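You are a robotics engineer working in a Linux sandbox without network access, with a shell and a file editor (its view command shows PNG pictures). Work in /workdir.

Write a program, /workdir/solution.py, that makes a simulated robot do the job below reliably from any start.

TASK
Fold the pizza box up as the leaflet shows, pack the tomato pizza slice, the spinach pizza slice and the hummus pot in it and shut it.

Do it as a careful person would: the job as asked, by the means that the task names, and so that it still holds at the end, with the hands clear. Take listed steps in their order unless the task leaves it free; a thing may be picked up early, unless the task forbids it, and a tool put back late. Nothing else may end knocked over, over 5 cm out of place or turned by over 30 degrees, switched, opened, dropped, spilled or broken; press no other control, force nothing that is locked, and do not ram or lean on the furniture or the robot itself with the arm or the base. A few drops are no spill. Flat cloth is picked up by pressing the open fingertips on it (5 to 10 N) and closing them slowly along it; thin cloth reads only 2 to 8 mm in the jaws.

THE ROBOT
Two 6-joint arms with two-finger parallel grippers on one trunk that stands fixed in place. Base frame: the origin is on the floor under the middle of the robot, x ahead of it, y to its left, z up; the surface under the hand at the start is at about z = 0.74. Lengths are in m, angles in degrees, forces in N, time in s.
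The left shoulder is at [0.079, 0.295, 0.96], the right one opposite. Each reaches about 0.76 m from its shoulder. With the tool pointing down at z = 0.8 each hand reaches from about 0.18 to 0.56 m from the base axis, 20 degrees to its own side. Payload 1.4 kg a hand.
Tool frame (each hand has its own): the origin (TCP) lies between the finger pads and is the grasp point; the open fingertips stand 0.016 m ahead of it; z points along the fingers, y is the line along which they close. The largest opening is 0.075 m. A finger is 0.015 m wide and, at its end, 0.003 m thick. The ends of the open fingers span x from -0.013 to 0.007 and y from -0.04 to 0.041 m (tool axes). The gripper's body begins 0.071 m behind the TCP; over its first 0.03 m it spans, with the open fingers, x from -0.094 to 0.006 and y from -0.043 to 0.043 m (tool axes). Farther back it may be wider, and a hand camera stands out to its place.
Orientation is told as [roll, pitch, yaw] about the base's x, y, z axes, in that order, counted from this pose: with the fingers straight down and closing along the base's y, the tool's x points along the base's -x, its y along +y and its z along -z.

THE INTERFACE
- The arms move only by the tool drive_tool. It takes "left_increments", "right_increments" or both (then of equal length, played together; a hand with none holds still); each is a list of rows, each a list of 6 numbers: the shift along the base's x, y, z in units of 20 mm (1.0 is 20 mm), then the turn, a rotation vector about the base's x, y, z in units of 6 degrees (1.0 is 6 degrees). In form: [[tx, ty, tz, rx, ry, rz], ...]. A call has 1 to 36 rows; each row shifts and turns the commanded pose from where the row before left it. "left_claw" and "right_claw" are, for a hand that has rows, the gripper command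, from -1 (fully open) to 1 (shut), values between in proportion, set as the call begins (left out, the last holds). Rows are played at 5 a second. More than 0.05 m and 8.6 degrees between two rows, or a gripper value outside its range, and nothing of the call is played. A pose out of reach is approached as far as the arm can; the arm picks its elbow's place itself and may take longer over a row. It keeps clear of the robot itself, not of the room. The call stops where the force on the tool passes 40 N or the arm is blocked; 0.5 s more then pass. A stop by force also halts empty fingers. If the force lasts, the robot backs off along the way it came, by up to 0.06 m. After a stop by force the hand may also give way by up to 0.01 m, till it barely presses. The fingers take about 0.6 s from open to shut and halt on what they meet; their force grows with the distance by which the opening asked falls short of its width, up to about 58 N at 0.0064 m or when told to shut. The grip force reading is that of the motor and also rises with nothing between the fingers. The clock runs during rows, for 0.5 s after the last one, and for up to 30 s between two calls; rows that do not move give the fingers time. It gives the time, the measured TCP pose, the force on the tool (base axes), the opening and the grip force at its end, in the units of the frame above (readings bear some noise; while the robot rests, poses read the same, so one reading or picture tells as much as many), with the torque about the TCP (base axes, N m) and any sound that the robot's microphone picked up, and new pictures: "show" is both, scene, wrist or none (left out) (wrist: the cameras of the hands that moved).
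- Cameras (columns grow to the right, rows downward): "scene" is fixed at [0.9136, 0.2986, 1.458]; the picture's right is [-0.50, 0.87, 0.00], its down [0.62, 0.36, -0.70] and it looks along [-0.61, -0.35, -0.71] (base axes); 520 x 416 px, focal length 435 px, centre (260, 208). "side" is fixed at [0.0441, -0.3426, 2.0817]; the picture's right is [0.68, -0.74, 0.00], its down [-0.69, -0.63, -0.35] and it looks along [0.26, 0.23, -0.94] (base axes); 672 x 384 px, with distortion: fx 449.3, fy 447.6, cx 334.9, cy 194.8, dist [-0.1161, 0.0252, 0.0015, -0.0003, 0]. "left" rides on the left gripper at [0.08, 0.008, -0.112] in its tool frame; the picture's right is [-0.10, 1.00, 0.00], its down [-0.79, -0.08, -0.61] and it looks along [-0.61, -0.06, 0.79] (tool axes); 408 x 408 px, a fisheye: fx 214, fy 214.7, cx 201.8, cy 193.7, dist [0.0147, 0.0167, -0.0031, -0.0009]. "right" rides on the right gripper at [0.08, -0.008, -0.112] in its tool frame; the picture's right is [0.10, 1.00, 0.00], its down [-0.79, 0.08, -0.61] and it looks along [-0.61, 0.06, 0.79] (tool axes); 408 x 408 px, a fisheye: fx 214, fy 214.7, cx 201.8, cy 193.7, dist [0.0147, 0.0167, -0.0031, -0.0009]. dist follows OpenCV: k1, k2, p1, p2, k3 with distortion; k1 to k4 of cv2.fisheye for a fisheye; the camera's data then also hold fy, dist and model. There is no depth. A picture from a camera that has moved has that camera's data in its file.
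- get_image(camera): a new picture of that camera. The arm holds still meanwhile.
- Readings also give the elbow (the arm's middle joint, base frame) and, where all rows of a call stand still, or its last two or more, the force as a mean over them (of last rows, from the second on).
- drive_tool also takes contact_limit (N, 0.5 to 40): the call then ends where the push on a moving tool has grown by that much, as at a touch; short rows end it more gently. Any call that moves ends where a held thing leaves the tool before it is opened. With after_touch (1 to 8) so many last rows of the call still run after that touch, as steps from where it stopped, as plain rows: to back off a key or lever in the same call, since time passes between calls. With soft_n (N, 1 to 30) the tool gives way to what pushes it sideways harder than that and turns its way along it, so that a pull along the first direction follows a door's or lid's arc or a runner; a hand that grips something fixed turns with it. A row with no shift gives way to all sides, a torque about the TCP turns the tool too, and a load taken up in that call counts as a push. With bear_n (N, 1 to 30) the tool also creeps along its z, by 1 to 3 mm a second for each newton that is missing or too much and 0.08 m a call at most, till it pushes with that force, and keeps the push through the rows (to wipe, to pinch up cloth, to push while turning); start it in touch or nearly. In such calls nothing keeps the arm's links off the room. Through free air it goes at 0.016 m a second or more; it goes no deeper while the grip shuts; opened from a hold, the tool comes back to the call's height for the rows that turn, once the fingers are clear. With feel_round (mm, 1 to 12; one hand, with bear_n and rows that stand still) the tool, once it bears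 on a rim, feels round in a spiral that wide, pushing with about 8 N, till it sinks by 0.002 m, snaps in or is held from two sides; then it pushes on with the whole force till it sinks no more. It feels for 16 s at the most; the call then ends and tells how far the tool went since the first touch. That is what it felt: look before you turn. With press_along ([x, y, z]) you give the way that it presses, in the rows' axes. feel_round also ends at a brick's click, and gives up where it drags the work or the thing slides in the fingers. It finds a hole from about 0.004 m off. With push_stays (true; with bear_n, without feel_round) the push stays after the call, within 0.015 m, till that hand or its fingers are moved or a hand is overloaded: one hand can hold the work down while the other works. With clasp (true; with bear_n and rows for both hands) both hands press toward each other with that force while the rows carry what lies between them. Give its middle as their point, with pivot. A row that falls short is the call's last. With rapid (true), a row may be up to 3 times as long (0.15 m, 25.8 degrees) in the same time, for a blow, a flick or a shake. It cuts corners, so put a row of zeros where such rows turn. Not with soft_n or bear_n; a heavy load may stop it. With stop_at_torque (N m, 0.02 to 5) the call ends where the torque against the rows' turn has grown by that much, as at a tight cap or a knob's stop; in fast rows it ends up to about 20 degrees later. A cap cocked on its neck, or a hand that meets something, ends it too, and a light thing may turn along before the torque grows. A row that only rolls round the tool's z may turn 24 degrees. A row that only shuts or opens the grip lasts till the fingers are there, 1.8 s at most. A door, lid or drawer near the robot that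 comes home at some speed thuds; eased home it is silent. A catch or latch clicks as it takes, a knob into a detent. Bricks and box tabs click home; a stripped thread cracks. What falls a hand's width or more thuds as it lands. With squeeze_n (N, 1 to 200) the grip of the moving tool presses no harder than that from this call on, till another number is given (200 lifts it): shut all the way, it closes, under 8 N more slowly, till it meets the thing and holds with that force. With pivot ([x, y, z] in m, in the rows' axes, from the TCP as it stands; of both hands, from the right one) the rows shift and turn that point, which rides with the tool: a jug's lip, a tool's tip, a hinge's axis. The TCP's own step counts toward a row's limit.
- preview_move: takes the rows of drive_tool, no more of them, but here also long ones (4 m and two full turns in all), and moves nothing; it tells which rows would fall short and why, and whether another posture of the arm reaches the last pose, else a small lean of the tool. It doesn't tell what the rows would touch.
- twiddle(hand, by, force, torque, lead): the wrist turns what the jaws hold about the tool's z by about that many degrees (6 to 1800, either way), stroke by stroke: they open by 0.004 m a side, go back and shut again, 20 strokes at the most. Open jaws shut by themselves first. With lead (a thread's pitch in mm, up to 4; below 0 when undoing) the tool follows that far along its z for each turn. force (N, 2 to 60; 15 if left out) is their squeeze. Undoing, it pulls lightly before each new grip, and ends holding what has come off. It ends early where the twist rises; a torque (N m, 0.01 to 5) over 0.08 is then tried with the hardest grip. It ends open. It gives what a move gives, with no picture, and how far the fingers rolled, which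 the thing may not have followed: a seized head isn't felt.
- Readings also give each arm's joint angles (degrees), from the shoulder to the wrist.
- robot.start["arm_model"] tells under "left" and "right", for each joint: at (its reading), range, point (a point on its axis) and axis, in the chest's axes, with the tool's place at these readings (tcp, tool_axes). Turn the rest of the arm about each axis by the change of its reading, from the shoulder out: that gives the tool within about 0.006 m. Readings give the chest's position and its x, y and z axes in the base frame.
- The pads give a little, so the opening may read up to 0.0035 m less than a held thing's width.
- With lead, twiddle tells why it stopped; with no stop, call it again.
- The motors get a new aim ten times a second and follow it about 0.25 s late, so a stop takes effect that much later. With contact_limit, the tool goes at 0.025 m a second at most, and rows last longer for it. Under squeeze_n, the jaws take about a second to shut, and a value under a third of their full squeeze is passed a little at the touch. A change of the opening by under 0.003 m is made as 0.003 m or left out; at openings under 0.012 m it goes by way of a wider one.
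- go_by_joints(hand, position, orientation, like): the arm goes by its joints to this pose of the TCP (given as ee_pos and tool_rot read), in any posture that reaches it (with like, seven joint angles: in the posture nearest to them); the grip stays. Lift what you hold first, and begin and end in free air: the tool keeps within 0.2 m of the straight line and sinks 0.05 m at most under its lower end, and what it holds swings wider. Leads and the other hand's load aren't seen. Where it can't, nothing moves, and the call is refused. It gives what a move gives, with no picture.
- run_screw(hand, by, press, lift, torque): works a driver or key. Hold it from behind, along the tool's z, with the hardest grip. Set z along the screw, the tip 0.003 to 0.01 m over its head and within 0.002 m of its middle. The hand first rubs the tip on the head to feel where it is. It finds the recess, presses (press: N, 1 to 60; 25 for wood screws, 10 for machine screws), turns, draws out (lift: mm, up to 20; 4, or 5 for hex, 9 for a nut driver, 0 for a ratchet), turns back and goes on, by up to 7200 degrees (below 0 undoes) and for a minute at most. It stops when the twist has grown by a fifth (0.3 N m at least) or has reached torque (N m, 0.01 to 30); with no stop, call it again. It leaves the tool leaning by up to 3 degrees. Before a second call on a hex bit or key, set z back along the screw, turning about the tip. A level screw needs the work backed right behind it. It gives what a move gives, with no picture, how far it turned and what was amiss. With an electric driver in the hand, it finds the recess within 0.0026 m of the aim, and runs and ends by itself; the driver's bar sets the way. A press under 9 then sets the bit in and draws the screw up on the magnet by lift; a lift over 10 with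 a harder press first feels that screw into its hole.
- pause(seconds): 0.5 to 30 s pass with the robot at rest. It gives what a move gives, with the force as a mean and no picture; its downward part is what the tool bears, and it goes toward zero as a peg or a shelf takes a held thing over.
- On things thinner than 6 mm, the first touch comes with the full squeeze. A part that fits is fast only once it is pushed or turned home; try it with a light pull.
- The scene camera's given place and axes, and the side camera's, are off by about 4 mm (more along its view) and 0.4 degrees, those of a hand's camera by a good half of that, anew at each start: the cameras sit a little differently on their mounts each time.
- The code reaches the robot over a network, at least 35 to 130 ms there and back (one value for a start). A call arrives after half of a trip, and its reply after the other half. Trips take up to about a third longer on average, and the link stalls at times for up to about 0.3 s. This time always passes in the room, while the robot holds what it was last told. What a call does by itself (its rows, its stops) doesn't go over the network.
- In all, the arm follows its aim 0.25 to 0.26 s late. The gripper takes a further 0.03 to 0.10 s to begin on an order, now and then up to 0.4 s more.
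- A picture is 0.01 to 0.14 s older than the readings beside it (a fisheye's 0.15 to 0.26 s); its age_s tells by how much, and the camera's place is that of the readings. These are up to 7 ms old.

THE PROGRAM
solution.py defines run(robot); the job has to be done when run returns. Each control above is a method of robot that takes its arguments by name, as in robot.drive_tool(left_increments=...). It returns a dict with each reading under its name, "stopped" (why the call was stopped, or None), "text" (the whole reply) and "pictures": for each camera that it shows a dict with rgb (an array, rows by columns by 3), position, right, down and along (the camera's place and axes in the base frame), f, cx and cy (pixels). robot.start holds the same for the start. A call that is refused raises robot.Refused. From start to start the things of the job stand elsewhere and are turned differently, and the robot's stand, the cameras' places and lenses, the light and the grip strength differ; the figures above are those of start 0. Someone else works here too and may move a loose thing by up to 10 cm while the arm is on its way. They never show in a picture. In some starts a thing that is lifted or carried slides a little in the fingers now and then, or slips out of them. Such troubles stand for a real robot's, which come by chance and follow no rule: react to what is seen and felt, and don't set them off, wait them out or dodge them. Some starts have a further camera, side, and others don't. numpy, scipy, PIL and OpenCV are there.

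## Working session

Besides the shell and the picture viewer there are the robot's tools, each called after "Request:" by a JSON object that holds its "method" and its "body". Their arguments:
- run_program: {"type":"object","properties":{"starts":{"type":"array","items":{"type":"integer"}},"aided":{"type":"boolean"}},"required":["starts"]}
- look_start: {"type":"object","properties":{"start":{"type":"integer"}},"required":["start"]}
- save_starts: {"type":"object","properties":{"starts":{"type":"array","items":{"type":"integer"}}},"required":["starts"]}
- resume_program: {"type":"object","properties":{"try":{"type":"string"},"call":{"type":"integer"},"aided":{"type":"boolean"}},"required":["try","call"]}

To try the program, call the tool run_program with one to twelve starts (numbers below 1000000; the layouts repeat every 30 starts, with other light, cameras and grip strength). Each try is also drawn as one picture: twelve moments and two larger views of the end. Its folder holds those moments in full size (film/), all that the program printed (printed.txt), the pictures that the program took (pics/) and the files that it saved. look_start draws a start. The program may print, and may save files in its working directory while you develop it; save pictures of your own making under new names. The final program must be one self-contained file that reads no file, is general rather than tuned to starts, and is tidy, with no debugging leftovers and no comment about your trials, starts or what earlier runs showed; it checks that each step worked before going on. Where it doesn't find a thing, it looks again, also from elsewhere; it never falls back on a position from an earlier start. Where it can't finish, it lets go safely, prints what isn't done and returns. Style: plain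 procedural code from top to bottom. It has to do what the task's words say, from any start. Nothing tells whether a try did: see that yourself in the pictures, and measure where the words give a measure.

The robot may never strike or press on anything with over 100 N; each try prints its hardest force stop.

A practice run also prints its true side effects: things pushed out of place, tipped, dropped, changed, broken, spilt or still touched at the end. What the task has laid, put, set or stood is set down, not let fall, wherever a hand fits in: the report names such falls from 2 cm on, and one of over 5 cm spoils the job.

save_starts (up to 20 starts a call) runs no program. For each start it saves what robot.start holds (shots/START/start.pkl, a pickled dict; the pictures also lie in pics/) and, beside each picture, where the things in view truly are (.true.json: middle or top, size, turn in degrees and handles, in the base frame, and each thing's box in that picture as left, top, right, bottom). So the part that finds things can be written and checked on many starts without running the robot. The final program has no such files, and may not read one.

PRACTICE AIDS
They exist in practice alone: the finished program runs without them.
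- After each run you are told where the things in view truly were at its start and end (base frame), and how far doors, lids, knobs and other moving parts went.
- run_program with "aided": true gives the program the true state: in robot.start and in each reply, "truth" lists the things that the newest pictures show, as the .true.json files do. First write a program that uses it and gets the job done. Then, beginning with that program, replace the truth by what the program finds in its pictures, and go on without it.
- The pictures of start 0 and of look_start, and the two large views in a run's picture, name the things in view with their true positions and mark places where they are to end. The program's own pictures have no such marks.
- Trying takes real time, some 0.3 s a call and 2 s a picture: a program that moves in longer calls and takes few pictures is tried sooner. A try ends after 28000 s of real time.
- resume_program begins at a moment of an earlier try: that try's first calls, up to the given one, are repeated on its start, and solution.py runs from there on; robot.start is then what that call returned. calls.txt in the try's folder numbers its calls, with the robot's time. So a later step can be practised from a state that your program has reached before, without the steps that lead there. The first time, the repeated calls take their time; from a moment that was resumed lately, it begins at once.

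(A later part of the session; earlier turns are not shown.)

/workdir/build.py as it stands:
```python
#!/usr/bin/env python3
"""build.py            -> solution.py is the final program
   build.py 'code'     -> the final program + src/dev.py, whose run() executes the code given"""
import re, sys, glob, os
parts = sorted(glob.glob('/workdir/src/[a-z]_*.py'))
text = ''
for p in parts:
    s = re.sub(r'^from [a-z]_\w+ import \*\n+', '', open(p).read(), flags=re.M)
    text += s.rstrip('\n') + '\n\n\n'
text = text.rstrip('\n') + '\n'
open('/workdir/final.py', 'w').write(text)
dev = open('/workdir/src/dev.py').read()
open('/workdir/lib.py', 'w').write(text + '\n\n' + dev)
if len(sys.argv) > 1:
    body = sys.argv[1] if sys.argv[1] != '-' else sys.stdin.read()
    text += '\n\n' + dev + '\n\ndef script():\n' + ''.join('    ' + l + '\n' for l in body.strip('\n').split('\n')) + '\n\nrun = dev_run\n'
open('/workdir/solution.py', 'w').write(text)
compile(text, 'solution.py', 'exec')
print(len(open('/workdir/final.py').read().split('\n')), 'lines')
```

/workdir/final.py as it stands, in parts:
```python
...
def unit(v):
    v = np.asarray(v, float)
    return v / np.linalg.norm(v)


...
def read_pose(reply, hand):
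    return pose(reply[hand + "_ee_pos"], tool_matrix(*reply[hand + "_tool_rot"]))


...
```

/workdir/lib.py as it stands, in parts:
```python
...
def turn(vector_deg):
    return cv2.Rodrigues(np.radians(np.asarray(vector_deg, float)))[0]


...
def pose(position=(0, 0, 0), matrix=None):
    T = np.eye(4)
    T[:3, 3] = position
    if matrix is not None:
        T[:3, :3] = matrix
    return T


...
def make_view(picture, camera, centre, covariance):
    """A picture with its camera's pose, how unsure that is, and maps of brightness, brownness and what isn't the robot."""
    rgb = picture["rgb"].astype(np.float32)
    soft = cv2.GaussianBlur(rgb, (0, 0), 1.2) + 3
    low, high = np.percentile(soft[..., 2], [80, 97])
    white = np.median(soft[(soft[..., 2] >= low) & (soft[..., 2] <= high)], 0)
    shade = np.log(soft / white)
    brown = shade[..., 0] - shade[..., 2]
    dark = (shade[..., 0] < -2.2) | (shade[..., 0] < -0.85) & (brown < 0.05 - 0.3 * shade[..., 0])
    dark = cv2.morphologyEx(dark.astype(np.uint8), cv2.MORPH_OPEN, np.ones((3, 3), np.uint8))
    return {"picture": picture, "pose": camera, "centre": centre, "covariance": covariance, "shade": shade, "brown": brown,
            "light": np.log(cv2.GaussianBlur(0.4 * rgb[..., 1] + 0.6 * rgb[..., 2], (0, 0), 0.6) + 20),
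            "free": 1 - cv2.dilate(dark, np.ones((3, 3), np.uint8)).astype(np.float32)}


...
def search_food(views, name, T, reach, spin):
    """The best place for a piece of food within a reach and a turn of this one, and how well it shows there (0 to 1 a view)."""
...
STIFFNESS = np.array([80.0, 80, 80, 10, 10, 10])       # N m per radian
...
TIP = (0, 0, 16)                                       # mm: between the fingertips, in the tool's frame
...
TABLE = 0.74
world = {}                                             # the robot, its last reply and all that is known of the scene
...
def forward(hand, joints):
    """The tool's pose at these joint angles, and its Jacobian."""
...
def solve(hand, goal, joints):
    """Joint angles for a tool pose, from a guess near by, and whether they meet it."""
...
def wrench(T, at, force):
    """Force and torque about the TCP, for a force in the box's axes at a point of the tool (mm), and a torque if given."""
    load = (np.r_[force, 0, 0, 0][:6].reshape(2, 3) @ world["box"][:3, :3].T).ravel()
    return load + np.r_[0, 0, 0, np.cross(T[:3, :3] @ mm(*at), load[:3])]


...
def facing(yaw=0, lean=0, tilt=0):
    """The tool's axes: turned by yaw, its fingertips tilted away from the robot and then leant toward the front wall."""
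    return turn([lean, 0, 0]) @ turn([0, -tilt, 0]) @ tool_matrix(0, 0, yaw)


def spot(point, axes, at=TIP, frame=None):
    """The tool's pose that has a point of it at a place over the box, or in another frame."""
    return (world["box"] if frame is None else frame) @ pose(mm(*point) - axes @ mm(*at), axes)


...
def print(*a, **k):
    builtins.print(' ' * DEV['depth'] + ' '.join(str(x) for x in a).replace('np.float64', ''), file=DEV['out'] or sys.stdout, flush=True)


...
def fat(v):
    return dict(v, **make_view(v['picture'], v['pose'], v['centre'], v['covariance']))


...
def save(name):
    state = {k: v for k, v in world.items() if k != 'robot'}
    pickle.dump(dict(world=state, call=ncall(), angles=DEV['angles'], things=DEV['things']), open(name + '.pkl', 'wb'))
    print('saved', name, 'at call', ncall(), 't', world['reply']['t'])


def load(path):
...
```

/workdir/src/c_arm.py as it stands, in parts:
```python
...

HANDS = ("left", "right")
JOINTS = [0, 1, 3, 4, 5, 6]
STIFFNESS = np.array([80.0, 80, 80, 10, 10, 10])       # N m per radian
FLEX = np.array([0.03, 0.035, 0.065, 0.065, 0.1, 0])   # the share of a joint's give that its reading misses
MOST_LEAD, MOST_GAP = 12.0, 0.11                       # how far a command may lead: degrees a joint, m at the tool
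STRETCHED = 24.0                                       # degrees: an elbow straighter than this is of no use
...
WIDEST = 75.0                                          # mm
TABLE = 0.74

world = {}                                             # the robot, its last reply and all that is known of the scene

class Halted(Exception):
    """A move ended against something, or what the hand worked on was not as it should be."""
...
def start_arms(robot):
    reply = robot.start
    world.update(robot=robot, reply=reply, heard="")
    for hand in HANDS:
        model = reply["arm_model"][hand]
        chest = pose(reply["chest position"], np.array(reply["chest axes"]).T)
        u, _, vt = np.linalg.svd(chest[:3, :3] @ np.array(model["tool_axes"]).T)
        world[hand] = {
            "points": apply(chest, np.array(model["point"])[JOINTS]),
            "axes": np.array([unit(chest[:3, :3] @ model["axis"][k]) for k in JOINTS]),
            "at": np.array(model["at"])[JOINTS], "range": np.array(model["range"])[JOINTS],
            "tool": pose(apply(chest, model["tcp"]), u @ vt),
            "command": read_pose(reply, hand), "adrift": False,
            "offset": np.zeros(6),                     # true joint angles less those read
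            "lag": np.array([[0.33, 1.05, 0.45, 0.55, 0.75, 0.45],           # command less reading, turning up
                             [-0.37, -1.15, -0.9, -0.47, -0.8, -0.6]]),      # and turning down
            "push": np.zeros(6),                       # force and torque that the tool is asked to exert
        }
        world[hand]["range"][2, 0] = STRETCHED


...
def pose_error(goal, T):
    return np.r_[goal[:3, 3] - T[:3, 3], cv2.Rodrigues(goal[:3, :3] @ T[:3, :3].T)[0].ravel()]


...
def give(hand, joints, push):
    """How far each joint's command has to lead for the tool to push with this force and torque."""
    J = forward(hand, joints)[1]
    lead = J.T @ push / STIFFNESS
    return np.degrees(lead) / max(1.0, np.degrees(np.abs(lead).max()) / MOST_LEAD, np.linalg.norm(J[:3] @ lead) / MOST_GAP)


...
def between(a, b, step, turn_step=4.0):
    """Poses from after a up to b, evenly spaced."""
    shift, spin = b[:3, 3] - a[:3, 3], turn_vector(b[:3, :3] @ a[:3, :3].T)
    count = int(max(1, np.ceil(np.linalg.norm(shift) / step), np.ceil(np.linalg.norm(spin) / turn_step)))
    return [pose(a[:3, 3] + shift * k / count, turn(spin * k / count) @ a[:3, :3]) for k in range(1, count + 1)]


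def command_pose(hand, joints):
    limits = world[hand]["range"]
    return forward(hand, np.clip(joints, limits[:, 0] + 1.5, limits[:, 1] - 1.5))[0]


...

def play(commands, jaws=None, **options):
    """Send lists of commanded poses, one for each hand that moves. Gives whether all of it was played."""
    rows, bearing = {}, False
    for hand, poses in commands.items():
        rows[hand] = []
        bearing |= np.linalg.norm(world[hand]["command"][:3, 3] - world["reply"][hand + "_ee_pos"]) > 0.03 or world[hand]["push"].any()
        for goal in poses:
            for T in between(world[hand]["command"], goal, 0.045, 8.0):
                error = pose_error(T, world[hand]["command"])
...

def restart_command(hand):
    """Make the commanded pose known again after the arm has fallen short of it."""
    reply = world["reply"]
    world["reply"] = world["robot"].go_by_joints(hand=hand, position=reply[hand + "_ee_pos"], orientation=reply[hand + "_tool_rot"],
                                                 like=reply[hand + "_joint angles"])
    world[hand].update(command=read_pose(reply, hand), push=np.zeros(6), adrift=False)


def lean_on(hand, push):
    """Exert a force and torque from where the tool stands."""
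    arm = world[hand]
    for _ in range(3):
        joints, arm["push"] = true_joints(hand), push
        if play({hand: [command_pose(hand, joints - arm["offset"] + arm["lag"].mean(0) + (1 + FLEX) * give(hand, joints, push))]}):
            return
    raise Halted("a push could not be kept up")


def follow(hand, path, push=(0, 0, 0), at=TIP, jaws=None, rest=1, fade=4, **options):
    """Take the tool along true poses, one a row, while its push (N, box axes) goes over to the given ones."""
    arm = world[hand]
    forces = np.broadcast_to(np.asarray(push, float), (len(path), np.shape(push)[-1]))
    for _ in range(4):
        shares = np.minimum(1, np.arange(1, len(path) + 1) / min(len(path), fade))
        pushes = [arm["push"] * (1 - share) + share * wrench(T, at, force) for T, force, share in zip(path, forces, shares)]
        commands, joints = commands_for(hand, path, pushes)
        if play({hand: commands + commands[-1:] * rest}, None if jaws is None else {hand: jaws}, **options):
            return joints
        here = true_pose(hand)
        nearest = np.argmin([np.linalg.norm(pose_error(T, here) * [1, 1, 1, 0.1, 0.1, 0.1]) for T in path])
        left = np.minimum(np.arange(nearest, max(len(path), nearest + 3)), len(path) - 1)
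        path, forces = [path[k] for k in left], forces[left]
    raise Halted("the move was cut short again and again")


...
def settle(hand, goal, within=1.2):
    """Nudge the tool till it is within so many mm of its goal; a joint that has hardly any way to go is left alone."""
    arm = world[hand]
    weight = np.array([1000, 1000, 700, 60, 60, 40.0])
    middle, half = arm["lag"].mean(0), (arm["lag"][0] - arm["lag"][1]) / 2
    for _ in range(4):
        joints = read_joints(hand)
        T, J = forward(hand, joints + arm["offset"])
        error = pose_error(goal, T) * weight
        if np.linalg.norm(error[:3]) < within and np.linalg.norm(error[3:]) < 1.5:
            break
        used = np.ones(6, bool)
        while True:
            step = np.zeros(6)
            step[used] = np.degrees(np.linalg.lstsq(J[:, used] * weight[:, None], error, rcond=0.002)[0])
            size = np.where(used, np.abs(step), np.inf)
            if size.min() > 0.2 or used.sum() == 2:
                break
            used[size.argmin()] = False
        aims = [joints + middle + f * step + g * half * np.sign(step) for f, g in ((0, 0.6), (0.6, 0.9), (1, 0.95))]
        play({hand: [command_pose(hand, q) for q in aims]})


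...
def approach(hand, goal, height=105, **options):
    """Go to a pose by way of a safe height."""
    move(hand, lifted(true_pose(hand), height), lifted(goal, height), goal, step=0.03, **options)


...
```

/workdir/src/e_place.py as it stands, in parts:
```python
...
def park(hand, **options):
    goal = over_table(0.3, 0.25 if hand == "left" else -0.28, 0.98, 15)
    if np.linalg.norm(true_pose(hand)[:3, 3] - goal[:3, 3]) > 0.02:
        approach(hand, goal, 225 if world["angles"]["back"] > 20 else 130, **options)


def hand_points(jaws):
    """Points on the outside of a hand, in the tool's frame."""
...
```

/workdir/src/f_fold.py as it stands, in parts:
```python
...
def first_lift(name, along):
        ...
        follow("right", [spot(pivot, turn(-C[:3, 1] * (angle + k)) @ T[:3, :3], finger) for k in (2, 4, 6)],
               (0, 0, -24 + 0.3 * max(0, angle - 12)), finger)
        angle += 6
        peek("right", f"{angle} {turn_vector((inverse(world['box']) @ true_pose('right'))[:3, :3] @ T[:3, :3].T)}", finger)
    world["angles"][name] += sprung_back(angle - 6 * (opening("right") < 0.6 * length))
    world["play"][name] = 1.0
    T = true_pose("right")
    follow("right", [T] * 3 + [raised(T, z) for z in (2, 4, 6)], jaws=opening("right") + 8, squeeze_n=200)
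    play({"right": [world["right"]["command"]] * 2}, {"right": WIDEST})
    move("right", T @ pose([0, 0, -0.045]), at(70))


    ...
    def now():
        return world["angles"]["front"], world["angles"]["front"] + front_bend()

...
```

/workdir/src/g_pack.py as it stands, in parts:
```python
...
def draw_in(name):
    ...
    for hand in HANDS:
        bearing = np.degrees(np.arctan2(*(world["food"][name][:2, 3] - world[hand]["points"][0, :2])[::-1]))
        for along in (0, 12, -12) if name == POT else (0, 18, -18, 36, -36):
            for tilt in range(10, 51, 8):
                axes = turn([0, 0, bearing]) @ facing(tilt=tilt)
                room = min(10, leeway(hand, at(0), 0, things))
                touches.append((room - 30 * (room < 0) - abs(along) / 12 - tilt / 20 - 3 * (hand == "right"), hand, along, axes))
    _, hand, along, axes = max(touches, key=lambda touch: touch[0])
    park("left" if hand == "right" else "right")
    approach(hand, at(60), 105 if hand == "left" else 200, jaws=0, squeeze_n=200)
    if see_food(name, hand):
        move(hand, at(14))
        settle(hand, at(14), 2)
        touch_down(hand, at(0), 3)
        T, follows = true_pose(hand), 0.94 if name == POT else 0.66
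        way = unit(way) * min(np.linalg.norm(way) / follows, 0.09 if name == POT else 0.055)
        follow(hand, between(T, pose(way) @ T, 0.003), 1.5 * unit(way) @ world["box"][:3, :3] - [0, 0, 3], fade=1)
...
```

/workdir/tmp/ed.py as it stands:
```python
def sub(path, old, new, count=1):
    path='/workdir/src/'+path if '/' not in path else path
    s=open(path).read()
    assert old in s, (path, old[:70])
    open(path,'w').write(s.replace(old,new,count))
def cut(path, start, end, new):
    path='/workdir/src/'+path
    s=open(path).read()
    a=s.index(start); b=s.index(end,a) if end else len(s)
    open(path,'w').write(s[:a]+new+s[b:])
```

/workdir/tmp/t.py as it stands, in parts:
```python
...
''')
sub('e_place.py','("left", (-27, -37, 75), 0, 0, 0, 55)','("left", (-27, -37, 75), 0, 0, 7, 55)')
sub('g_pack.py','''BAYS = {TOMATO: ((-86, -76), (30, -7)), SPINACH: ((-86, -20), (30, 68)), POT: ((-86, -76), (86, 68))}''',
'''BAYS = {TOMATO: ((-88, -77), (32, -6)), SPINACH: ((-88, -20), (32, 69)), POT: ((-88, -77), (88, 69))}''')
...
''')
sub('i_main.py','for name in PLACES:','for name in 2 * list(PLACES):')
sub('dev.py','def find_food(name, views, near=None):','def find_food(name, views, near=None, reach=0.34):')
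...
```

```bash
cd /workdir && cat tmp/pv.py | head -30; sed -n '/^def seen_at/,$p' src/b_track.py | head -150; grep -n "NOTE.*reach" runs/087_start7/out.txt | cut -c1-40
```

```text
import sys; sys.path.insert(0,'/workdir')
from lib import *
from PIL import Image
L=pickle.load(open(f'/workdir/runs/{sys.argv[1]}/food.pkl','rb'))
ims=[]
for k in map(int,sys.argv[2:]):
    l=L[k]; v=fat(l['views'][0]); im=cv2.resize(v['picture']['rgb'],None,fx=2,fy=2,interpolation=cv2.INTER_CUBIC).copy()
    px=project(v['picture'],apply(inverse(v['pose']),food_rim(l['name'],l['T'])))
    for p in px: cv2.circle(im,tuple(((p+.5)*2-.5).round().astype(int).tolist()),1,(0,255,0),-1)
    c=((px.mean(0)+.5)*2).astype(int); r=170
    y=v['shade'][...,1]-v['shade'][...,2]
    ch=cv2.cvtColor(cv2.resize(np.clip(y*500,0,255).astype(np.uint8),None,fx=2,fy=2),cv2.COLOR_GRAY2RGB)
    pad=lambda i: np.pad(i,((r,r),(r,r),(0,0)))[c[1]:c[1]+2*r,c[0]:c[0]+2*r]
    ims.append(np.vstack([pad(im),pad(ch)])); print(k,l['name'],round(l['score'],2),l['T'][:3,3]*1000,l['true'] and l['true']['centre'], v['pose'][:3,3]*1000)
Image.fromarray(np.hstack(ims)).save('/workdir/tmp/m.png')
def seen_at(view, image, points):
    return sample(image, project(view["picture"], apply(inverse(view["pose"]), points)))


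def best_places(score, T, reach, step, spins, count=1):
    """Try a pose shifted over a square grid and turned about its z; score(places, axes) rates the tries."""
    shifts = np.arange(-np.round(reach / step), np.round(reach / step) + 1) * step
    places = apply(T, np.stack(np.meshgrid(shifts, shifts, [0.0]), -1).reshape(-1, 3))
    axes = [T[:3, :3] @ turn([0, 0, spin]) for spin in spins]
    scores, found = np.array([score(places[:, None], R) for R in axes]), []
    for _ in range(count):
        j, k = np.unravel_index(scores.argmax(), scores.shape)
        found.append((scores[j, k], pose(places[k], axes[j])))
        scores[max(0, j - 2):j + 3, np.linalg.norm(places - places[k], axis=1) < 2.5 * step] = -np.inf
    return found


def search_box(views, box, angles, reach, spin):
    """The place on the table, within a reach and a turn of this one, where the box's outline best parts card from table."""
    probes = []
    for view in views:
        _, point, _, aside, bare = edges_from(view["pose"][:3, 3], placed_panels(box, angles), EDGES[::3])
        out = aside[bare] @ box[:3, :3] * [1, 1, 0]
        card = np.clip((view["brown"] - 0.14) / 0.16, 0, 1)
        probes.append((view, apply(inverse(box), point[bare]), out / (np.sqrt(dot(out, out)) + 1e-9),
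                       card * view["free"], (1 - card) * view["free"]))

    def scorer(gap):
        return lambda places, R: sum((seen_at(view, card, places + (point - gap * out) @ R.T)
                                      * seen_at(view, table, places + (point + gap * out) @ R.T)).sum(1)
                                     for view, point, out, card, table in probes)

    rough = best_places(scorer(0.015), box, reach, 0.02, np.arange(-spin, spin + 1, 7.5), 5)
    return max((best_places(scorer(0.007), T, 0.018, 0.006, np.arange(-8, 9, 2))[0] for _, T in rough), key=lambda p: p[0])[1]


FINGER_OUTLINE = [
    [(8.3, -39.1, 11.3), (7.7, -44.0, -14.0), (8.1, -52.3, -34.8), (7.9, -59.2, -51.3), (8.1, -59.2, -69.3)],
    [(-35.2, -37.4, -32.9), (-16.0, -36.4, -4.7), (6.2, -35.8, 12.0)],
    [(1.3, 36.6, 17.0), (-24.2, 37.1, -9.3), (-45.9, 37.4, -42.2)],
    [(8.0, 60.6, -58.7), (7.6, 60.0, -52.4), (8.6, 50.9, -34.3), (8.4, 43.0, -14.5), (7.8, 39.2, 10.3)],
    [(3.2, -5.5, -61.5), (2.5, -25.8, -61.0)], [(2.3, 18.3, -71.8), (2.2, -1.1, -71.8)]]


def fit_mount(picture, mount, mirror):
    """Where a hand's camera truly sits on the tool, from the outline of the open fingers (mm, of the right hand)."""
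    pieces = np.array([pair for line in FINGER_OUTLINE for pair in zip(line, line[1:])]) * [1, mirror, 1] / 1000
    span = pieces[:, 1] - pieces[:, 0]
    point = (pieces[:, :1] + span[:, None] * np.linspace(0.1, 0.9, 7)[:, None]).reshape(-1, 3)
    along = np.repeat(span, 7, 0) * 0.02 * mirror
    red = cv2.GaussianBlur(picture["rgb"][..., 0].astype(np.float32), (0, 0), 0.7)
    prior, moved = np.diag(np.repeat([0.002, 0.25], 3) ** -2.0), np.zeros(6)
    for reach in (12, 7, 4, 2.5, 2):
        pixel, ahead = project(picture, apply(inverse(mount), np.stack([point, point + along])))
        normal = (ahead - pixel)[:, ::-1] * [-1, 1] / np.linalg.norm(ahead - pixel, axis=1)[:, None]
        steps = np.arange(-reach - 1, reach + 1.01, 0.25)
        line = sample(red, pixel[:, None] + steps[None, :, None] * normal[:, None])
        rise = (line[:, 8:] - line[:, :-8]) * (line[:, :-8] < 90)
        error, slope = steps[4:-4][rise.argmax(1)], pixel_slopes(picture, inverse(mount), point, normal)[1]
        J, step = -np.c_[slope, np.radians(np.cross(point - mount[:3, 3], slope))], np.zeros(6)
        for _ in range(4):
            weight = 0.5 * (rise.max(1) > 25) / ((reach / 6) ** 2 + (error - J @ step) ** 2)
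            step = np.linalg.solve(J.T @ (J * weight[:, None]) + prior, J.T @ (weight * error) - prior @ moved)
        moved += step
        mount = pose(step[:3]) @ about(mount[:3, 3], step[3:]) @ mount
    return mount, np.mean((rise.max(1) > 25) & (np.abs(error - J @ step) < 0.6))


# ---------------------------------------------------------------- finding the food
# A piece's frame has its origin in the middle of its top; a slice has its crust at +y.

TOMATO, SPINACH, POT = "tomato pizza slice", "spinach pizza slice", "hummus pot"
FOOD_SIZE = {TOMATO: mm(48, 104, 16), SPINACH: mm(48, 104, 16), POT: mm(52, 52, 21)}
RING = np.array([[cosd(a), sind(a), 0] for a in range(0, 360, 15)])


def ramp(value, low, high):
    return np.clip((value - low) / (high - low), 0, 1)


def slice_scorer(view, name, gap):
    """Rates places by how well a rectangle of topping, of this slice's colour, and the bread under it end where they should."""
    red, yellow = view["shade"][..., 0] - view["shade"][..., 1], view["shade"][..., 1] - view["shade"][..., 2]
    sauce = ramp(red, 0.42, 0.58) * ramp(red - yellow, -0.15, 0.05) if name == TOMATO else ramp(-red, -0.04, 0.08) * ramp(yellow, 0.2, 0.35)
    topping = np.maximum(sauce, ramp(-red, -0.24, -0.14) * ramp(yellow, 0.3, 0.42))
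    rim = [(s * 21.5, y, 0, s, 0, 0) for s in (-1, 1) for y in np.linspace(-44, 32, 10)]
    rim = np.array(rim + [(x, y, 0, 0, s, 0) for s, y in ((-1, -50), (1, 39)) for x in np.linspace(-15, 15, 5)])
    within, beyond = (rim[:, :3] / 1000 + s * gap * rim[:, 3:] for s in (-1, 1))
    middle = np.array([(x, y, 0) for x in (-12, 0, 12) for y in np.linspace(-42, 32, 9)]) / 1000
    ends = [np.array([(x / 1000, s * y, z) for x in (-14, 0, 14) for s in (-1, 1)])
            for y, z in ((0.052 - gap, 0), (0.052 + gap, 0), (0.052 + gap, -0.016))]
    cheese = ramp(-red, -0.42, -0.28) * ramp(yellow, 0.3, 0.42)

    def score(places, R):
        def at(image, points):
            return seen_at(view, image, places + points @ R.T)
        border = (at(topping, within) * (1 - at(topping, beyond))).mean(1)
        colours = ramp(at(sauce, middle).mean(1), 0.03, 0.25) * ramp(at(cheese, middle).mean(1), -0.05, 0.08)
        on, *off = (at(view["brown"], points) for points in ends)
        return (0.72 * border + 0.28 * ramp(on - np.minimum(*off), 0.08, 0.28).mean(1)) * colours
    return score


def pot_scorer(view, name, gap):
    """Rates places by how well an even cream disc, brighter or yellower than what is round it, with a word on it, shows there."""
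    bright = view["shade"][..., :2].mean(2)
    red, yellow = view["shade"][..., 0] - view["shade"][..., 1], view["shade"][..., 1] - view["shade"][..., 2]
    cream = ramp(bright, -1.0, -0.7) * ramp(-red, -0.2, -0.14) * ramp(-yellow, -0.42, -0.33)
    cream *= np.maximum(ramp(yellow, 0.03, 0.11), 0.2 + 0.8 * ramp(bright, -0.05, 0.05))
    within, beyond, word = RING * (0.026 - gap), RING * (0.026 + gap), np.vstack([RING[::3] * 0.004, RING[::2] * 0.009])

    def score(places, R):
        def at(image, points):
            return seen_at(view, image, places + points @ R.T)
        lid = at(bright, within)
        step = lid - at(bright, beyond)
        rim = ramp(np.maximum(0, step) + 2 * np.maximum(0, at(yellow, within) - at(yellow, beyond)), 0.01, 0.18) * ramp(step, -0.26, -0.12)
        even = ramp(-np.median(np.abs(lid - at(bright, RING * 0.015)), 1), -0.11, -0.06)
        middle = at(bright, word).mean(1)
        darker = ramp(np.percentile(lid, 75, axis=1) - middle, -0.02, 0.04) * ramp(middle - np.median(lid, 1), -0.55, -0.35)
        return ((rim * at(cream, within)).mean(1) * even * (0.3 + 0.7 * darker)) ** 1.6
    return score


def near_pot_scorer(view, name, gap):
    """Rates places near by how well the colour changes across the rims of the pot's lid and foot, in light or shade."""
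    red, yellow = view["shade"][..., 0] - view["shade"][..., 1], view["shade"][..., 1] - view["shade"][..., 2]
    bright = view["shade"][..., :2].mean(2)
    colour, glare = np.dstack([yellow, 0.25 * bright]), ramp(bright, -0.1, 0.1)
    cream = np.maximum(glare, ramp(yellow, 0.0, 0.06)) * ramp(-yellow, -0.5, -0.4) * ramp(-red, -0.24, -0.18)

    def score(places, R):
        def at(image, points):
            return seen_at(view, image, places + points @ R.T)
        front = RING[RING @ R.T @ unit((view["pose"][:3, 3] - places.mean((0, 1))) * [1, 1, 0]) > 0.6]
        within, beyond = (np.vstack([RING * (0.026 + d), front * (0.02 + d) - [0, 0, 0.021]]) for d in (-gap, gap))
        rim = ramp(np.linalg.norm(at(colour, within) - at(colour, beyond), axis=2), 0.02, 0.12)
        even = ramp(-np.median(np.abs(at(yellow, within[:len(RING)]) - at(yellow, RING * 0.013)), 1), -0.09, -0.045)
        return (rim.mean(1) * even * at(cream, RING * 0.018).mean(1)) ** 1.7
    return score


def fit_lid(view, T):
    """The place of the pot's lid, close by: its size in the picture tells the distance better than the table does."""
    shade = np.log(cv2.GaussianBlur(view["picture"]["rgb"].astype(np.float32), (0, 0), 0.7) + 10)
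    colour = np.dstack([shade[..., 1] - shade[..., 2], 0.25 * shade[..., :2].mean(2)])
    rim, back = np.array([[cosd(a), sind(a), 0] for a in range(0, 360, 6)]) * 0.0255, inverse(view["pose"])
    prior, moved = np.eye(3) / 0.005 ** 2, np.zeros(3)
    for reach in (4, 3, 2, 2):
        point = apply(T, rim) + moved
256: NOTE left hand out of reach, approa
```

```bash
cd /workdir && python3 tmp/pv.py 087_start2 8 9 14 && python3 -c "
from PIL import Image
im=Image.open('/workdir/tmp/m.png'); im.thumbnail((900,600)); im.save('/workdir/tmp/m.png')"; sed -n '/^def fit_lid/,$p' src/b_track.py | tail -32; sed -n 250,262p runs/087_start7/out.txt | cut -c1-200; python3 - <<'EOF'
import pickle, numpy as np
np.set_printoptions(suppress=True, precision=0)
L=pickle.load(open('/workdir/runs/087_start7/food.pkl','rb'))
print([ (tuple((l['T'][:2,3]*1000).round().astype(int).tolist()), l['true']['centre'][:2], l['views'][0]['camera'][0]) for l in L[8:16]])
EOF
```

```text
8 spinach pizza slice 0.84 [587.2  45.2 756. ] [0.591, 0.051, 0.748] [459.2  28.1 834.5]
9 spinach pizza slice 0.04 [586.8  32.9 756. ] [0.591, 0.051, 0.748] [452.   27.8 801.3]
14 spinach pizza slice 0.07 [580.3  36.6 756. ] [0.591, 0.051, 0.748] [451.8  29.7 802.5]
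    for reach in (4, 3, 2, 2):
        point = apply(T, rim) + moved
        pixel, ahead = project(view["picture"], apply(back, np.stack([point, point + np.cross(T[:3, 2], rim @ T[:3, :3].T) / 50])))
        normal = (ahead - pixel)[:, ::-1] * [-1, 1] / np.linalg.norm(ahead - pixel, axis=1)[:, None]
        steps = np.arange(-reach - 1, reach + 1.01, 0.25)
        line = pixel[:, None] + steps[None, :, None] * normal[:, None]
        change = np.linalg.norm(sample(colour, line[:, 8:]) - sample(colour, line[:, :-8]), axis=2)
        error, J, step = steps[4:-4][change.argmax(1)], pixel_slopes(view["picture"], back, point, normal)[1], np.zeros(3)
        for _ in range(4):
            weight = 0.3 * (change.max(1) > 0.02) * sample(view["free"], line).min(1) / (0.25 + (error - J @ step) ** 2)
            step = np.linalg.solve(J.T @ (J * weight[:, None]) + prior, J.T @ (weight * error) - prior @ moved)
        moved += step
    return pose(moved * [1, 1, 0]) @ T


def search_food(views, name, T, reach, spin):
    """The best place for a piece of food within a reach and a turn of this one, and how well it shows there (0 to 1 a view)."""
    distance = np.linalg.norm(views[0]["pose"][:3, 3] - T[:3, 3])

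    def scorer(gap):
        rater = slice_scorer if name != POT else near_pot_scorer if reach < 0.05 and distance < 0.25 else pot_scorer
        scores = [rater(view, name, gap) for view in views]
        return lambda places, R: sum(score(places, R) for score in scores)

    def spins(most, step):
        return [0] if name == POT else np.arange(-most, most + 0.1, step)

    fine = scorer(0.004)
    rough = best_places(scorer(0.007), T, reach, 0.008, spins(spin, 15), 4)
    score, T = max((best_places(fine, T, 0.008, 0.002, spins(9, 3))[0] for _, T in rough), key=lambda p: p[0])
    T = best_places(scorer(0.002), T, 0.003, 0.00075, spins(3, 1))[0][1]
    return fit_lid(views[0], T) if name == POT and reach < 0.05 and distance < 0.15 else T, score
 food#77 spinac 1.16  err [6. 0.] 0
 look#60 left 0.81 corr [ 0. -0. -0.] box [0.373, -0.052] 7 err [ 7. -5.] 0.7  OFF {back: 46/40, nw: 84/55, lid: -4/-0}
 t [-23.  -36.9] -90
saved 13_pack_spinach_pizza_slice at call 937 t 1951.7
NOT DONE spinach pizza slice
> clear_hands 
 NOTE left hand out of reach, approached as far as the arm can: row 2 (row 2: joint 4 at its end (1 is at the shoulder); short by 0.008 m and 0.0 degrees)
end: call 941 t 1958.6 real 1255 s cpu 184 s
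[((693, 61), [0.687, 0.049], 'l'), ((693, 64), [0.687, 0.049], 'l'), ((692, 61), [0.686, 0.05], 'l'), ((689, 69), [0.686, 0.05], 'l'), ((690, 67), [0.687, 0.05], 'l'), ((688, 68), [0.687, 0.05], 'l'), ((692, 62), [0.687, 0.05], 'l'), ((691, 63), [0.687, 0.05], 'l')]
```

View /workdir/tmp/m.png

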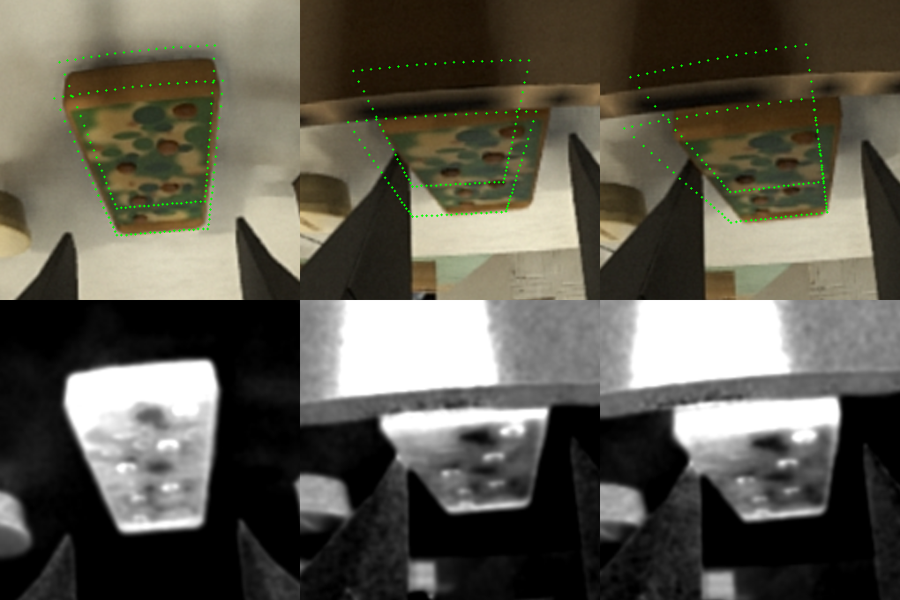

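```bash
cd /workdir && python3 - <<'EOF'
import sys; sys.path.insert(0,'/workdir')
from lib import *
np.set_printoptions(precision=2)
for s in (2,5):
    L=pickle.load(open(f'runs/087_start{s}/log.pkl','rb')); F=pickle.load(open(f'runs/087_start{s}/food.pkl','rb'))
    V=[v for l in L[:46:3] for v in l['views'] if v['camera']=='left']+[l['views'][0] for l in F[3:16] if l['views'][0]['camera']=='left']
    out=[]
    for v in V:
        rgb=v['picture']['rgb'].astype(np.float32); soft=cv2.GaussianBlur(rgb,(0,0),1.2)+3
        low,high=np.percentile(soft[...,2],[80,97]); w=np.median(soft[(soft[...,2]>=low)&(soft[...,2]<=high)],0)
        low,high=np.percentile(soft[...,2],[95,99]); w2=np.median(soft[(soft[...,2]>=low)&(soft[...,2]<=high)],0)
        fin=soft[330:350,150:260].mean((0,1))
        out.append(f"{w[2]:.0f} {np.log(w[0]/w[2]):.2f}|{w2[2]:.0f} {np.log(w2[0]/w2[2]):.2f}|{fin[2]:.0f}")
    print(s,' ; '.join(out))
EOF
```

```text
2 147 0.16|158 0.16|21 ; 148 0.19|166 0.17|39 ; 140 0.21|172 0.17|37 ; 146 0.19|171 0.17|23 ; 164 0.19|182 0.18|36 ; 129 0.23|164 0.18|32 ; 131 0.23|161 0.18|33 ; 139 0.19|168 0.18|27 ; 132 0.19|160 0.17|25 ; 123 0.20|149 0.17|24 ; 135 0.19|161 0.17|24 ; 153 0.18|173 0.17|18 ; 157 0.18|176 0.17|19 ; 143 0.24|176 0.18|20 ; 143 0.24|176 0.18|20 ; 160 0.16|172 0.16|23 ; 161 0.18|182 0.17|19 ; 156 0.18|176 0.17|19 ; 134 0.23|163 0.18|18 ; 134 0.23|163 0.18|18
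5 141 0.27|154 0.27|17 ; 129 0.31|173 0.26|32 ; 179 0.26|195 0.26|42 ; 156 0.26|170 0.25|33 ; 161 0.26|179 0.26|34 ; 139 0.28|170 0.28|29 ; 135 0.29|167 0.27|29 ; 135 0.29|165 0.27|28 ; 135 0.30|169 0.26|26 ; 160 0.26|174 0.25|31 ; 145 0.26|158 0.26|25 ; 153 0.26|169 0.25|26 ; 145 0.29|176 0.26|27 ; 145 0.29|176 0.26|27 ; 174 0.26|185 0.25|24 ; 164 0.26|176 0.25|23 ; 162 0.26|175 0.25|23 ; 169 0.26|183 0.25|24
```

```bash
cd /workdir && cat > tmp/fe.py <<'EOF'
"""fe.py RUN... : redo logged near food fits with the present code"""
import sys; sys.path.insert(0,'/workdir')
from lib import *
import glob
for pat in sys.argv[1:]:
  for d in sorted(glob.glob(f'/workdir/runs/{pat}/food.pkl')):
    L=pickle.load(open(d,'rb')); out=[]
    for k,l in enumerate(L[:30]):
        if l['near'] is None or len(l['views'])>1: continue
        T,s=search_food([fat(v) for v in l['views']], l['name'], l['near'], 0.024, 15)
        out.append(f"{l['name'][0]}{k}:{l['score']:.2f}>{s:.2f}")
    print(d.split('/')[-2],' '.join(out))
EOF
python3 - <<'EOF'
import sys; sys.path.insert(0,'/workdir/tmp')
from ed import *
sub('b_track.py', """    low, high = np.percentile(soft[..., 2], [80, 97])
    white = np.median(soft[(soft[..., 2] >= low) & (soft[..., 2] <= high)], 0)
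    shade = np.log(soft / white)
""", """    pale, white = (np.median(soft[(soft[..., 2] >= low) & (soft[..., 2] <= high)], 0)
                   for low, high in np.percentile(soft[..., 2], [[80, 97], [95, 99]]))
    shade = np.log(soft / (white * pale[1] / white[1]))
""")
EOF
./build.py && python3 tmp/fe.py '087_start[257]'
```

```text
2104 lines
087_start2 t3:0.89>0.89 t4:0.88>0.87 t5:0.75>0.76 t6:0.89>0.89 s7:0.97>0.98 s8:0.84>0.88 s9:0.04>0.11 s10:0.04>0.11 s12:0.96>0.97 s13:0.79>0.81 s14:0.07>0.10 s15:0.09>0.10 s17:0.97>0.98 s18:0.84>0.86 s19:0.04>0.07 s20:0.02>0.07 s22:0.96>0.97 s23:0.71>0.75 s24:0.04>0.08 s25:0.03>0.08 s27:0.95>0.96 s28:0.80>0.82 s29:0.04>0.09
087_start5 t3:0.91>0.92 t4:0.90>0.90 t5:0.87>0.87 t6:0.90>0.90 s7:0.98>0.98 s8:0.92>0.92 s9:0.94>0.93 t10:0.89>0.89 s11:0.79>0.81 h12:0.62>1.00 h13:0.98>0.98 h14:0.61>0.60 h15:0.60>0.57 t16:0.86>0.86 s17:0.80>0.81 h18:1.00>1.00 h19:0.89>1.00 h20:0.83>0.66 h21:0.53>1.00 h23:0.99>1.00 h24:0.97>0.91 h25:0.92>1.00 t26:0.81>0.81 s27:0.82>0.82 h28:1.00>1.00
087_start7 t3:0.92>0.92 t4:0.91>0.91 t5:0.88>0.88 t6:0.87>0.86 s7:0.96>0.93 s8:0.91>0.88 s9:0.96>0.93 s10:0.94>0.40 s11:0.96>0.94 s12:0.88>0.78 s13:0.92>0.90 s14:0.85>0.79 s15:0.96>0.95 s16:0.90>0.80 s17:0.98>0.96 s18:0.94>0.62 s19:0.95>0.94 s20:0.87>0.75 s21:0.96>0.89 s22:0.88>0.75 t24:0.87>0.87 s25:0.97>0.95 s26:0.93>0.67 s27:0.96>0.93 s28:0.93>0.51 s29:0.97>0.92
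```

```bash
cd /workdir && python3 - <<'EOF'
import sys; sys.path.insert(0,'/workdir/tmp')
from ed import *
sub('b_track.py', """    pale, white = (np.median(soft[(soft[..., 2] >= low) & (soft[..., 2] <= high)], 0)
                   for low, high in np.percentile(soft[..., 2], [[80, 97], [95, 99]]))
    shade = np.log(soft / (white * pale[1] / white[1]))
""", """    low, high = np.percentile(soft[..., 2], [80, 97])
    white = np.median(soft[(soft[..., 2] >= low) & (soft[..., 2] <= high)], 0)
    shade = np.log(soft / white)
""")
EOF
./build.py; python3 - <<'EOF'
import sys; sys.path.insert(0,'/workdir')
from lib import *
world.update(pickle.load(open('runs/096_start0/b.pkl','rb'))['world'])
print(world['reply']['left_force'])
def show(tag,hand,p,axes,box):
    world['box']=pose([box[0],box[1],TABLE],turn([0,0,box[2]]))
    T=spot(p,axes); q=solve(hand,T,np.array([30,45,90,45,90,0.]))[0]
    J=forward(hand,q)[1]; lead=J.T@wrench(T,TIP,(0,0,-1))/STIFFNESS
    print(tag,'mm/N',round(np.linalg.norm(J[:3]@lead)*1000,1),'deg/N',np.degrees(lead).round(2).tolist())
for lean,tilt in((-20,8),(-20,0),(-20,-8),(-12,0),(-12,8),(-27,8),(-27,-5)): show(f'lid {lean} {tilt}','left',(0,-58,3),facing(0,lean,tilt),(0.38,-0.05,6))
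for lean,tilt in((-35,12),(-35,0),(-25,0),(-25,12)):
    for psi in (8,23): show(f'side {lean} {tilt} {psi}','left',(0,60,3),facing(0,lean,tilt),(0.38,-0.135,psi))
show('ears','left',(55,172,3),facing(0,-42,0),(0.38,-0.135,8))
show('front','right',(-10,-35,3),facing(0,17,0),(0.38,-0.135,8))
EOF
```

```text
2104 lines
[-2.0, 2.0, 16.8]
lid -20 8 mm/N 6.2 deg/N [0.0, 0.36, 0.2, 0.37, 0.29, -0.09]
lid -20 0 mm/N 5.7 deg/N [0.0, 0.36, 0.19, 0.22, 0.41, -0.09]
lid -20 -8 mm/N 5.3 deg/N [0.0, 0.35, 0.18, 0.05, 0.51, -0.09]
lid -12 0 mm/N 5.0 deg/N [0.0, 0.36, 0.18, 0.08, 0.33, -0.05]
lid -12 8 mm/N 5.5 deg/N [0.0, 0.36, 0.19, 0.22, 0.21, -0.05]
lid -27 8 mm/N 6.8 deg/N [0.0, 0.36, 0.21, 0.49, 0.35, -0.11]
lid -27 -5 mm/N 5.9 deg/N [0.0, 0.35, 0.19, 0.22, 0.54, -0.11]
side -35 12 8 mm/N 7.3 deg/N [0.0, 0.33, 0.2, 0.69, 0.34, -0.14]
side -35 12 23 mm/N 8.0 deg/N [0.0, 0.33, 0.21, 0.82, 0.19, -0.14]
side -35 0 8 mm/N 6.2 deg/N [0.0, 0.33, 0.19, 0.45, 0.53, -0.14]
side -35 0 23 mm/N 7.0 deg/N [0.0, 0.33, 0.2, 0.66, 0.41, -0.14]
side -25 0 8 mm/N 5.6 deg/N [0.0, 0.33, 0.18, 0.3, 0.45, -0.11]
side -25 0 23 mm/N 6.2 deg/N [0.0, 0.33, 0.19, 0.47, 0.37, -0.11]
side -25 12 8 mm/N 6.6 deg/N [0.0, 0.33, 0.2, 0.53, 0.27, -0.11]
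side -25 12 23 mm/N 6.9 deg/N [0.0, 0.33, 0.2, 0.62, 0.15, -0.11]
ears mm/N 4.9 deg/N [0.0, 0.28, 0.15, 0.25, 0.68, -0.17]
front mm/N 2.3 deg/N [0.0, 0.23, 0.11, -0.22, 0.32, -0.07]
```

```bash
cd /workdir && python3 - <<'EOF'
import sys,re; sys.path.insert(0,'/workdir/tmp')
from ed import *
sub('c_arm.py', "MOST_LEAD, MOST_GAP = 12.0, 0.11 ", "MOST_LEAD, MOST_GAP = 15.0, 0.15 ")
cut('c_arm.py', 'def play(', 'def restart_command', '''def fell_short(hand, reply, poses):
    """After a row that the arm could not reach, note what is commanded now. Gives the poses left, moved off what was in the way."""
    row, reason, far, angle = SHORTFALL.search(reply["text"]).groups()
    a, b = poses[int(row) - 1:int(row) + 1]
    step = pose_error(b, a)
    sizes = np.array([np.linalg.norm(step[:3]) * 1000, np.degrees(np.linalg.norm(step[3:]))])
    share = np.clip(1 - sizes @ [float(far) * 1000, float(angle)] / (sizes @ sizes + 1e-9), 0, 1)
    world[hand].update(command=pose(a[:3, 3] + share * step[:3], turn(share * np.degrees(step[3:])) @ a[:3, :3]), adrift=True)
    if "body" not in reason and "joint" not in reason:
        raise Halted(reason)
    away = [1, 0, 0] if "body" in reason else unit(world[hand]["points"][1] - b[:3, 3])
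    return [pose(0.005 * np.array(away)) @ T for T in poses[int(row):]]


def play(hand, poses, jaws=None, **options):
    """Send commanded poses to a hand. Gives whether all were played; a push that is only held up is no reason to halt."""
    arm, shortfalls = world[hand], 0
    bearing = arm["push"].any() or np.linalg.norm(arm["command"][:3, 3] - world["reply"][hand + "_ee_pos"]) > 0.03
    if jaws is not None:
        options[hand + "_claw"] = float(np.clip(1 - 2 * jaws / WIDEST, -1, 1))
    while poses:
        path = [arm["command"]]
        for goal in poses:
            path += between(path[-1], goal, 0.045, 8.0)
        steps = [pose_error(b, a) for a, b in zip(path, path[1:37])]
        options[hand + "_increments"] = [np.r_[step[:3] / 0.02, np.degrees(step[3:]) / 6].round(5).tolist() for step in steps]
        arm["command"], poses = path[len(steps)], path[37:]
        reply = world["reply"] = world["robot"].drive_tool(**options)
        world["heard"] += " ".join(line for line in reply["text"].split("\\n") if line.startswith("heard"))
        if reply["stopped"]:
            pushes = {one: world[one]["push"] for one in HANDS}
            for one in HANDS:
                world[one].update(command=read_pose(reply, one), push=np.zeros(6), adrift=False)
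            if pushes[OTHER[hand]].any():
                lean_on(OTHER[hand], pushes[OTHER[hand]])
            if "left the tool" in reply["stopped"] or "blocked" in reply["stopped"] and bearing:
                return False
            raise Halted(reply["stopped"])
        if SHORTFALL.search(reply["text"]):
            poses, shortfalls = fell_short(hand, reply, path), shortfalls + 1
            if shortfalls > 6:
                raise Halted("a pose was out of reach")
    return True


''')
sub('c_arm.py', '''HANDS = ("left", "right")
''', '''HANDS = ("left", "right")
OTHER = dict(zip(HANDS, HANDS[::-1]))
''')
sub('c_arm.py', '''TABLE = 0.74
''', '''TABLE = 0.74
SHORTFALL = re.compile(r"out of reach.*\\(row (\\d+): (.*); short by ([\\d.]+) m and ([\\d.]+) degrees")
''')
sub('c_arm.py', 'if play({hand: [command_pose(hand, joints - arm["offset"] + arm["lag"].mean(0) + (1 + FLEX) * give(hand, joints, push))]}):',
    'if play(hand, [command_pose(hand, joints - arm["offset"] + arm["lag"].mean(0) + (1 + FLEX) * give(hand, joints, push))] * 2):')
sub('c_arm.py', 'if play({hand: commands + commands[-1:] * rest}, None if jaws is None else {hand: jaws}, **options):', 'if play(hand, commands + commands[-1:] * rest, jaws, **options):')
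sub('c_arm.py', 'play({hand: [command_pose(hand, q) for q in aims]})', 'play(hand, [command_pose(hand, q) for q in aims])')
sub('f_fold.py', 'play({"right": [world["right"]["command"]] * 2}, {"right": WIDEST})', 'play("right", [world["right"]["command"]] * 2, WIDEST)')
sub('g_pack.py', 'park("left" if hand == "right" else "right")', 'park(OTHER[hand])')
sub('e_place.py', '''        approach(hand, goal, 225 if world["angles"]["back"] > 20 else 130, **options)
''', '''        approach(hand, goal, 225 if world["angles"]["back"] > 20 else 130, **options)
    if world[hand]["adrift"]:
        restart_command(hand)
''')
sub('i_main.py', '''    for hand in HANDS:
        if world[hand]["adrift"]:
            restart_command(hand)
''', '')
# first lift: diagnostics
s=open('/workdir/src/f_fold.py').read()
s=re.sub(r'    +peek\("right", ("down"|"pinch"|"firm"|f"\{angle\}|f"a \{state).*\n','',s)
open('/workdir/src/f_fold.py','w').write(s)
EOF
grep -n "play(" src/*.py | grep -v "def play"; grep -rh "out of reach" runs/0[5-8]*/out.txt 2>/dev/null | sed -E 's/.*\(row [0-9]+: //; s/; short.*//' | sort | uniq -c | sort -rn | head
```

```text
src/c_arm.py:232:        if play(hand, [command_pose(hand, joints - arm["offset"] + arm["lag"].mean(0) + (1 + FLEX) * give(hand, joints, push))] * 2):
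src/c_arm.py:245:        if play(hand, commands + commands[-1:] * rest, jaws, **options):
src/c_arm.py:296:        play(hand, [command_pose(hand, q) for q in aims])
src/f_fold.py:58:    play("right", [world["right"]["command"]] * 2, WIDEST)
     16 joint 4 at its end (1 is at the shoulder)
      5 the arm would meet the robot's body
      4 joint 6 at its end (1 is at the shoulder)
      2 the arm would meet the other arm
      2  ! Halted a pose was out of reach
      1 joint 4, 6 at its end (1 is at the shoulder)
      1 <run_path>.Halted: a pose was out of reach
      1 <run_path>.Halted: a pose is out of reach
      1  ! Halted a pose is out of reach
      1   ! Halted a pose was out of reach
```

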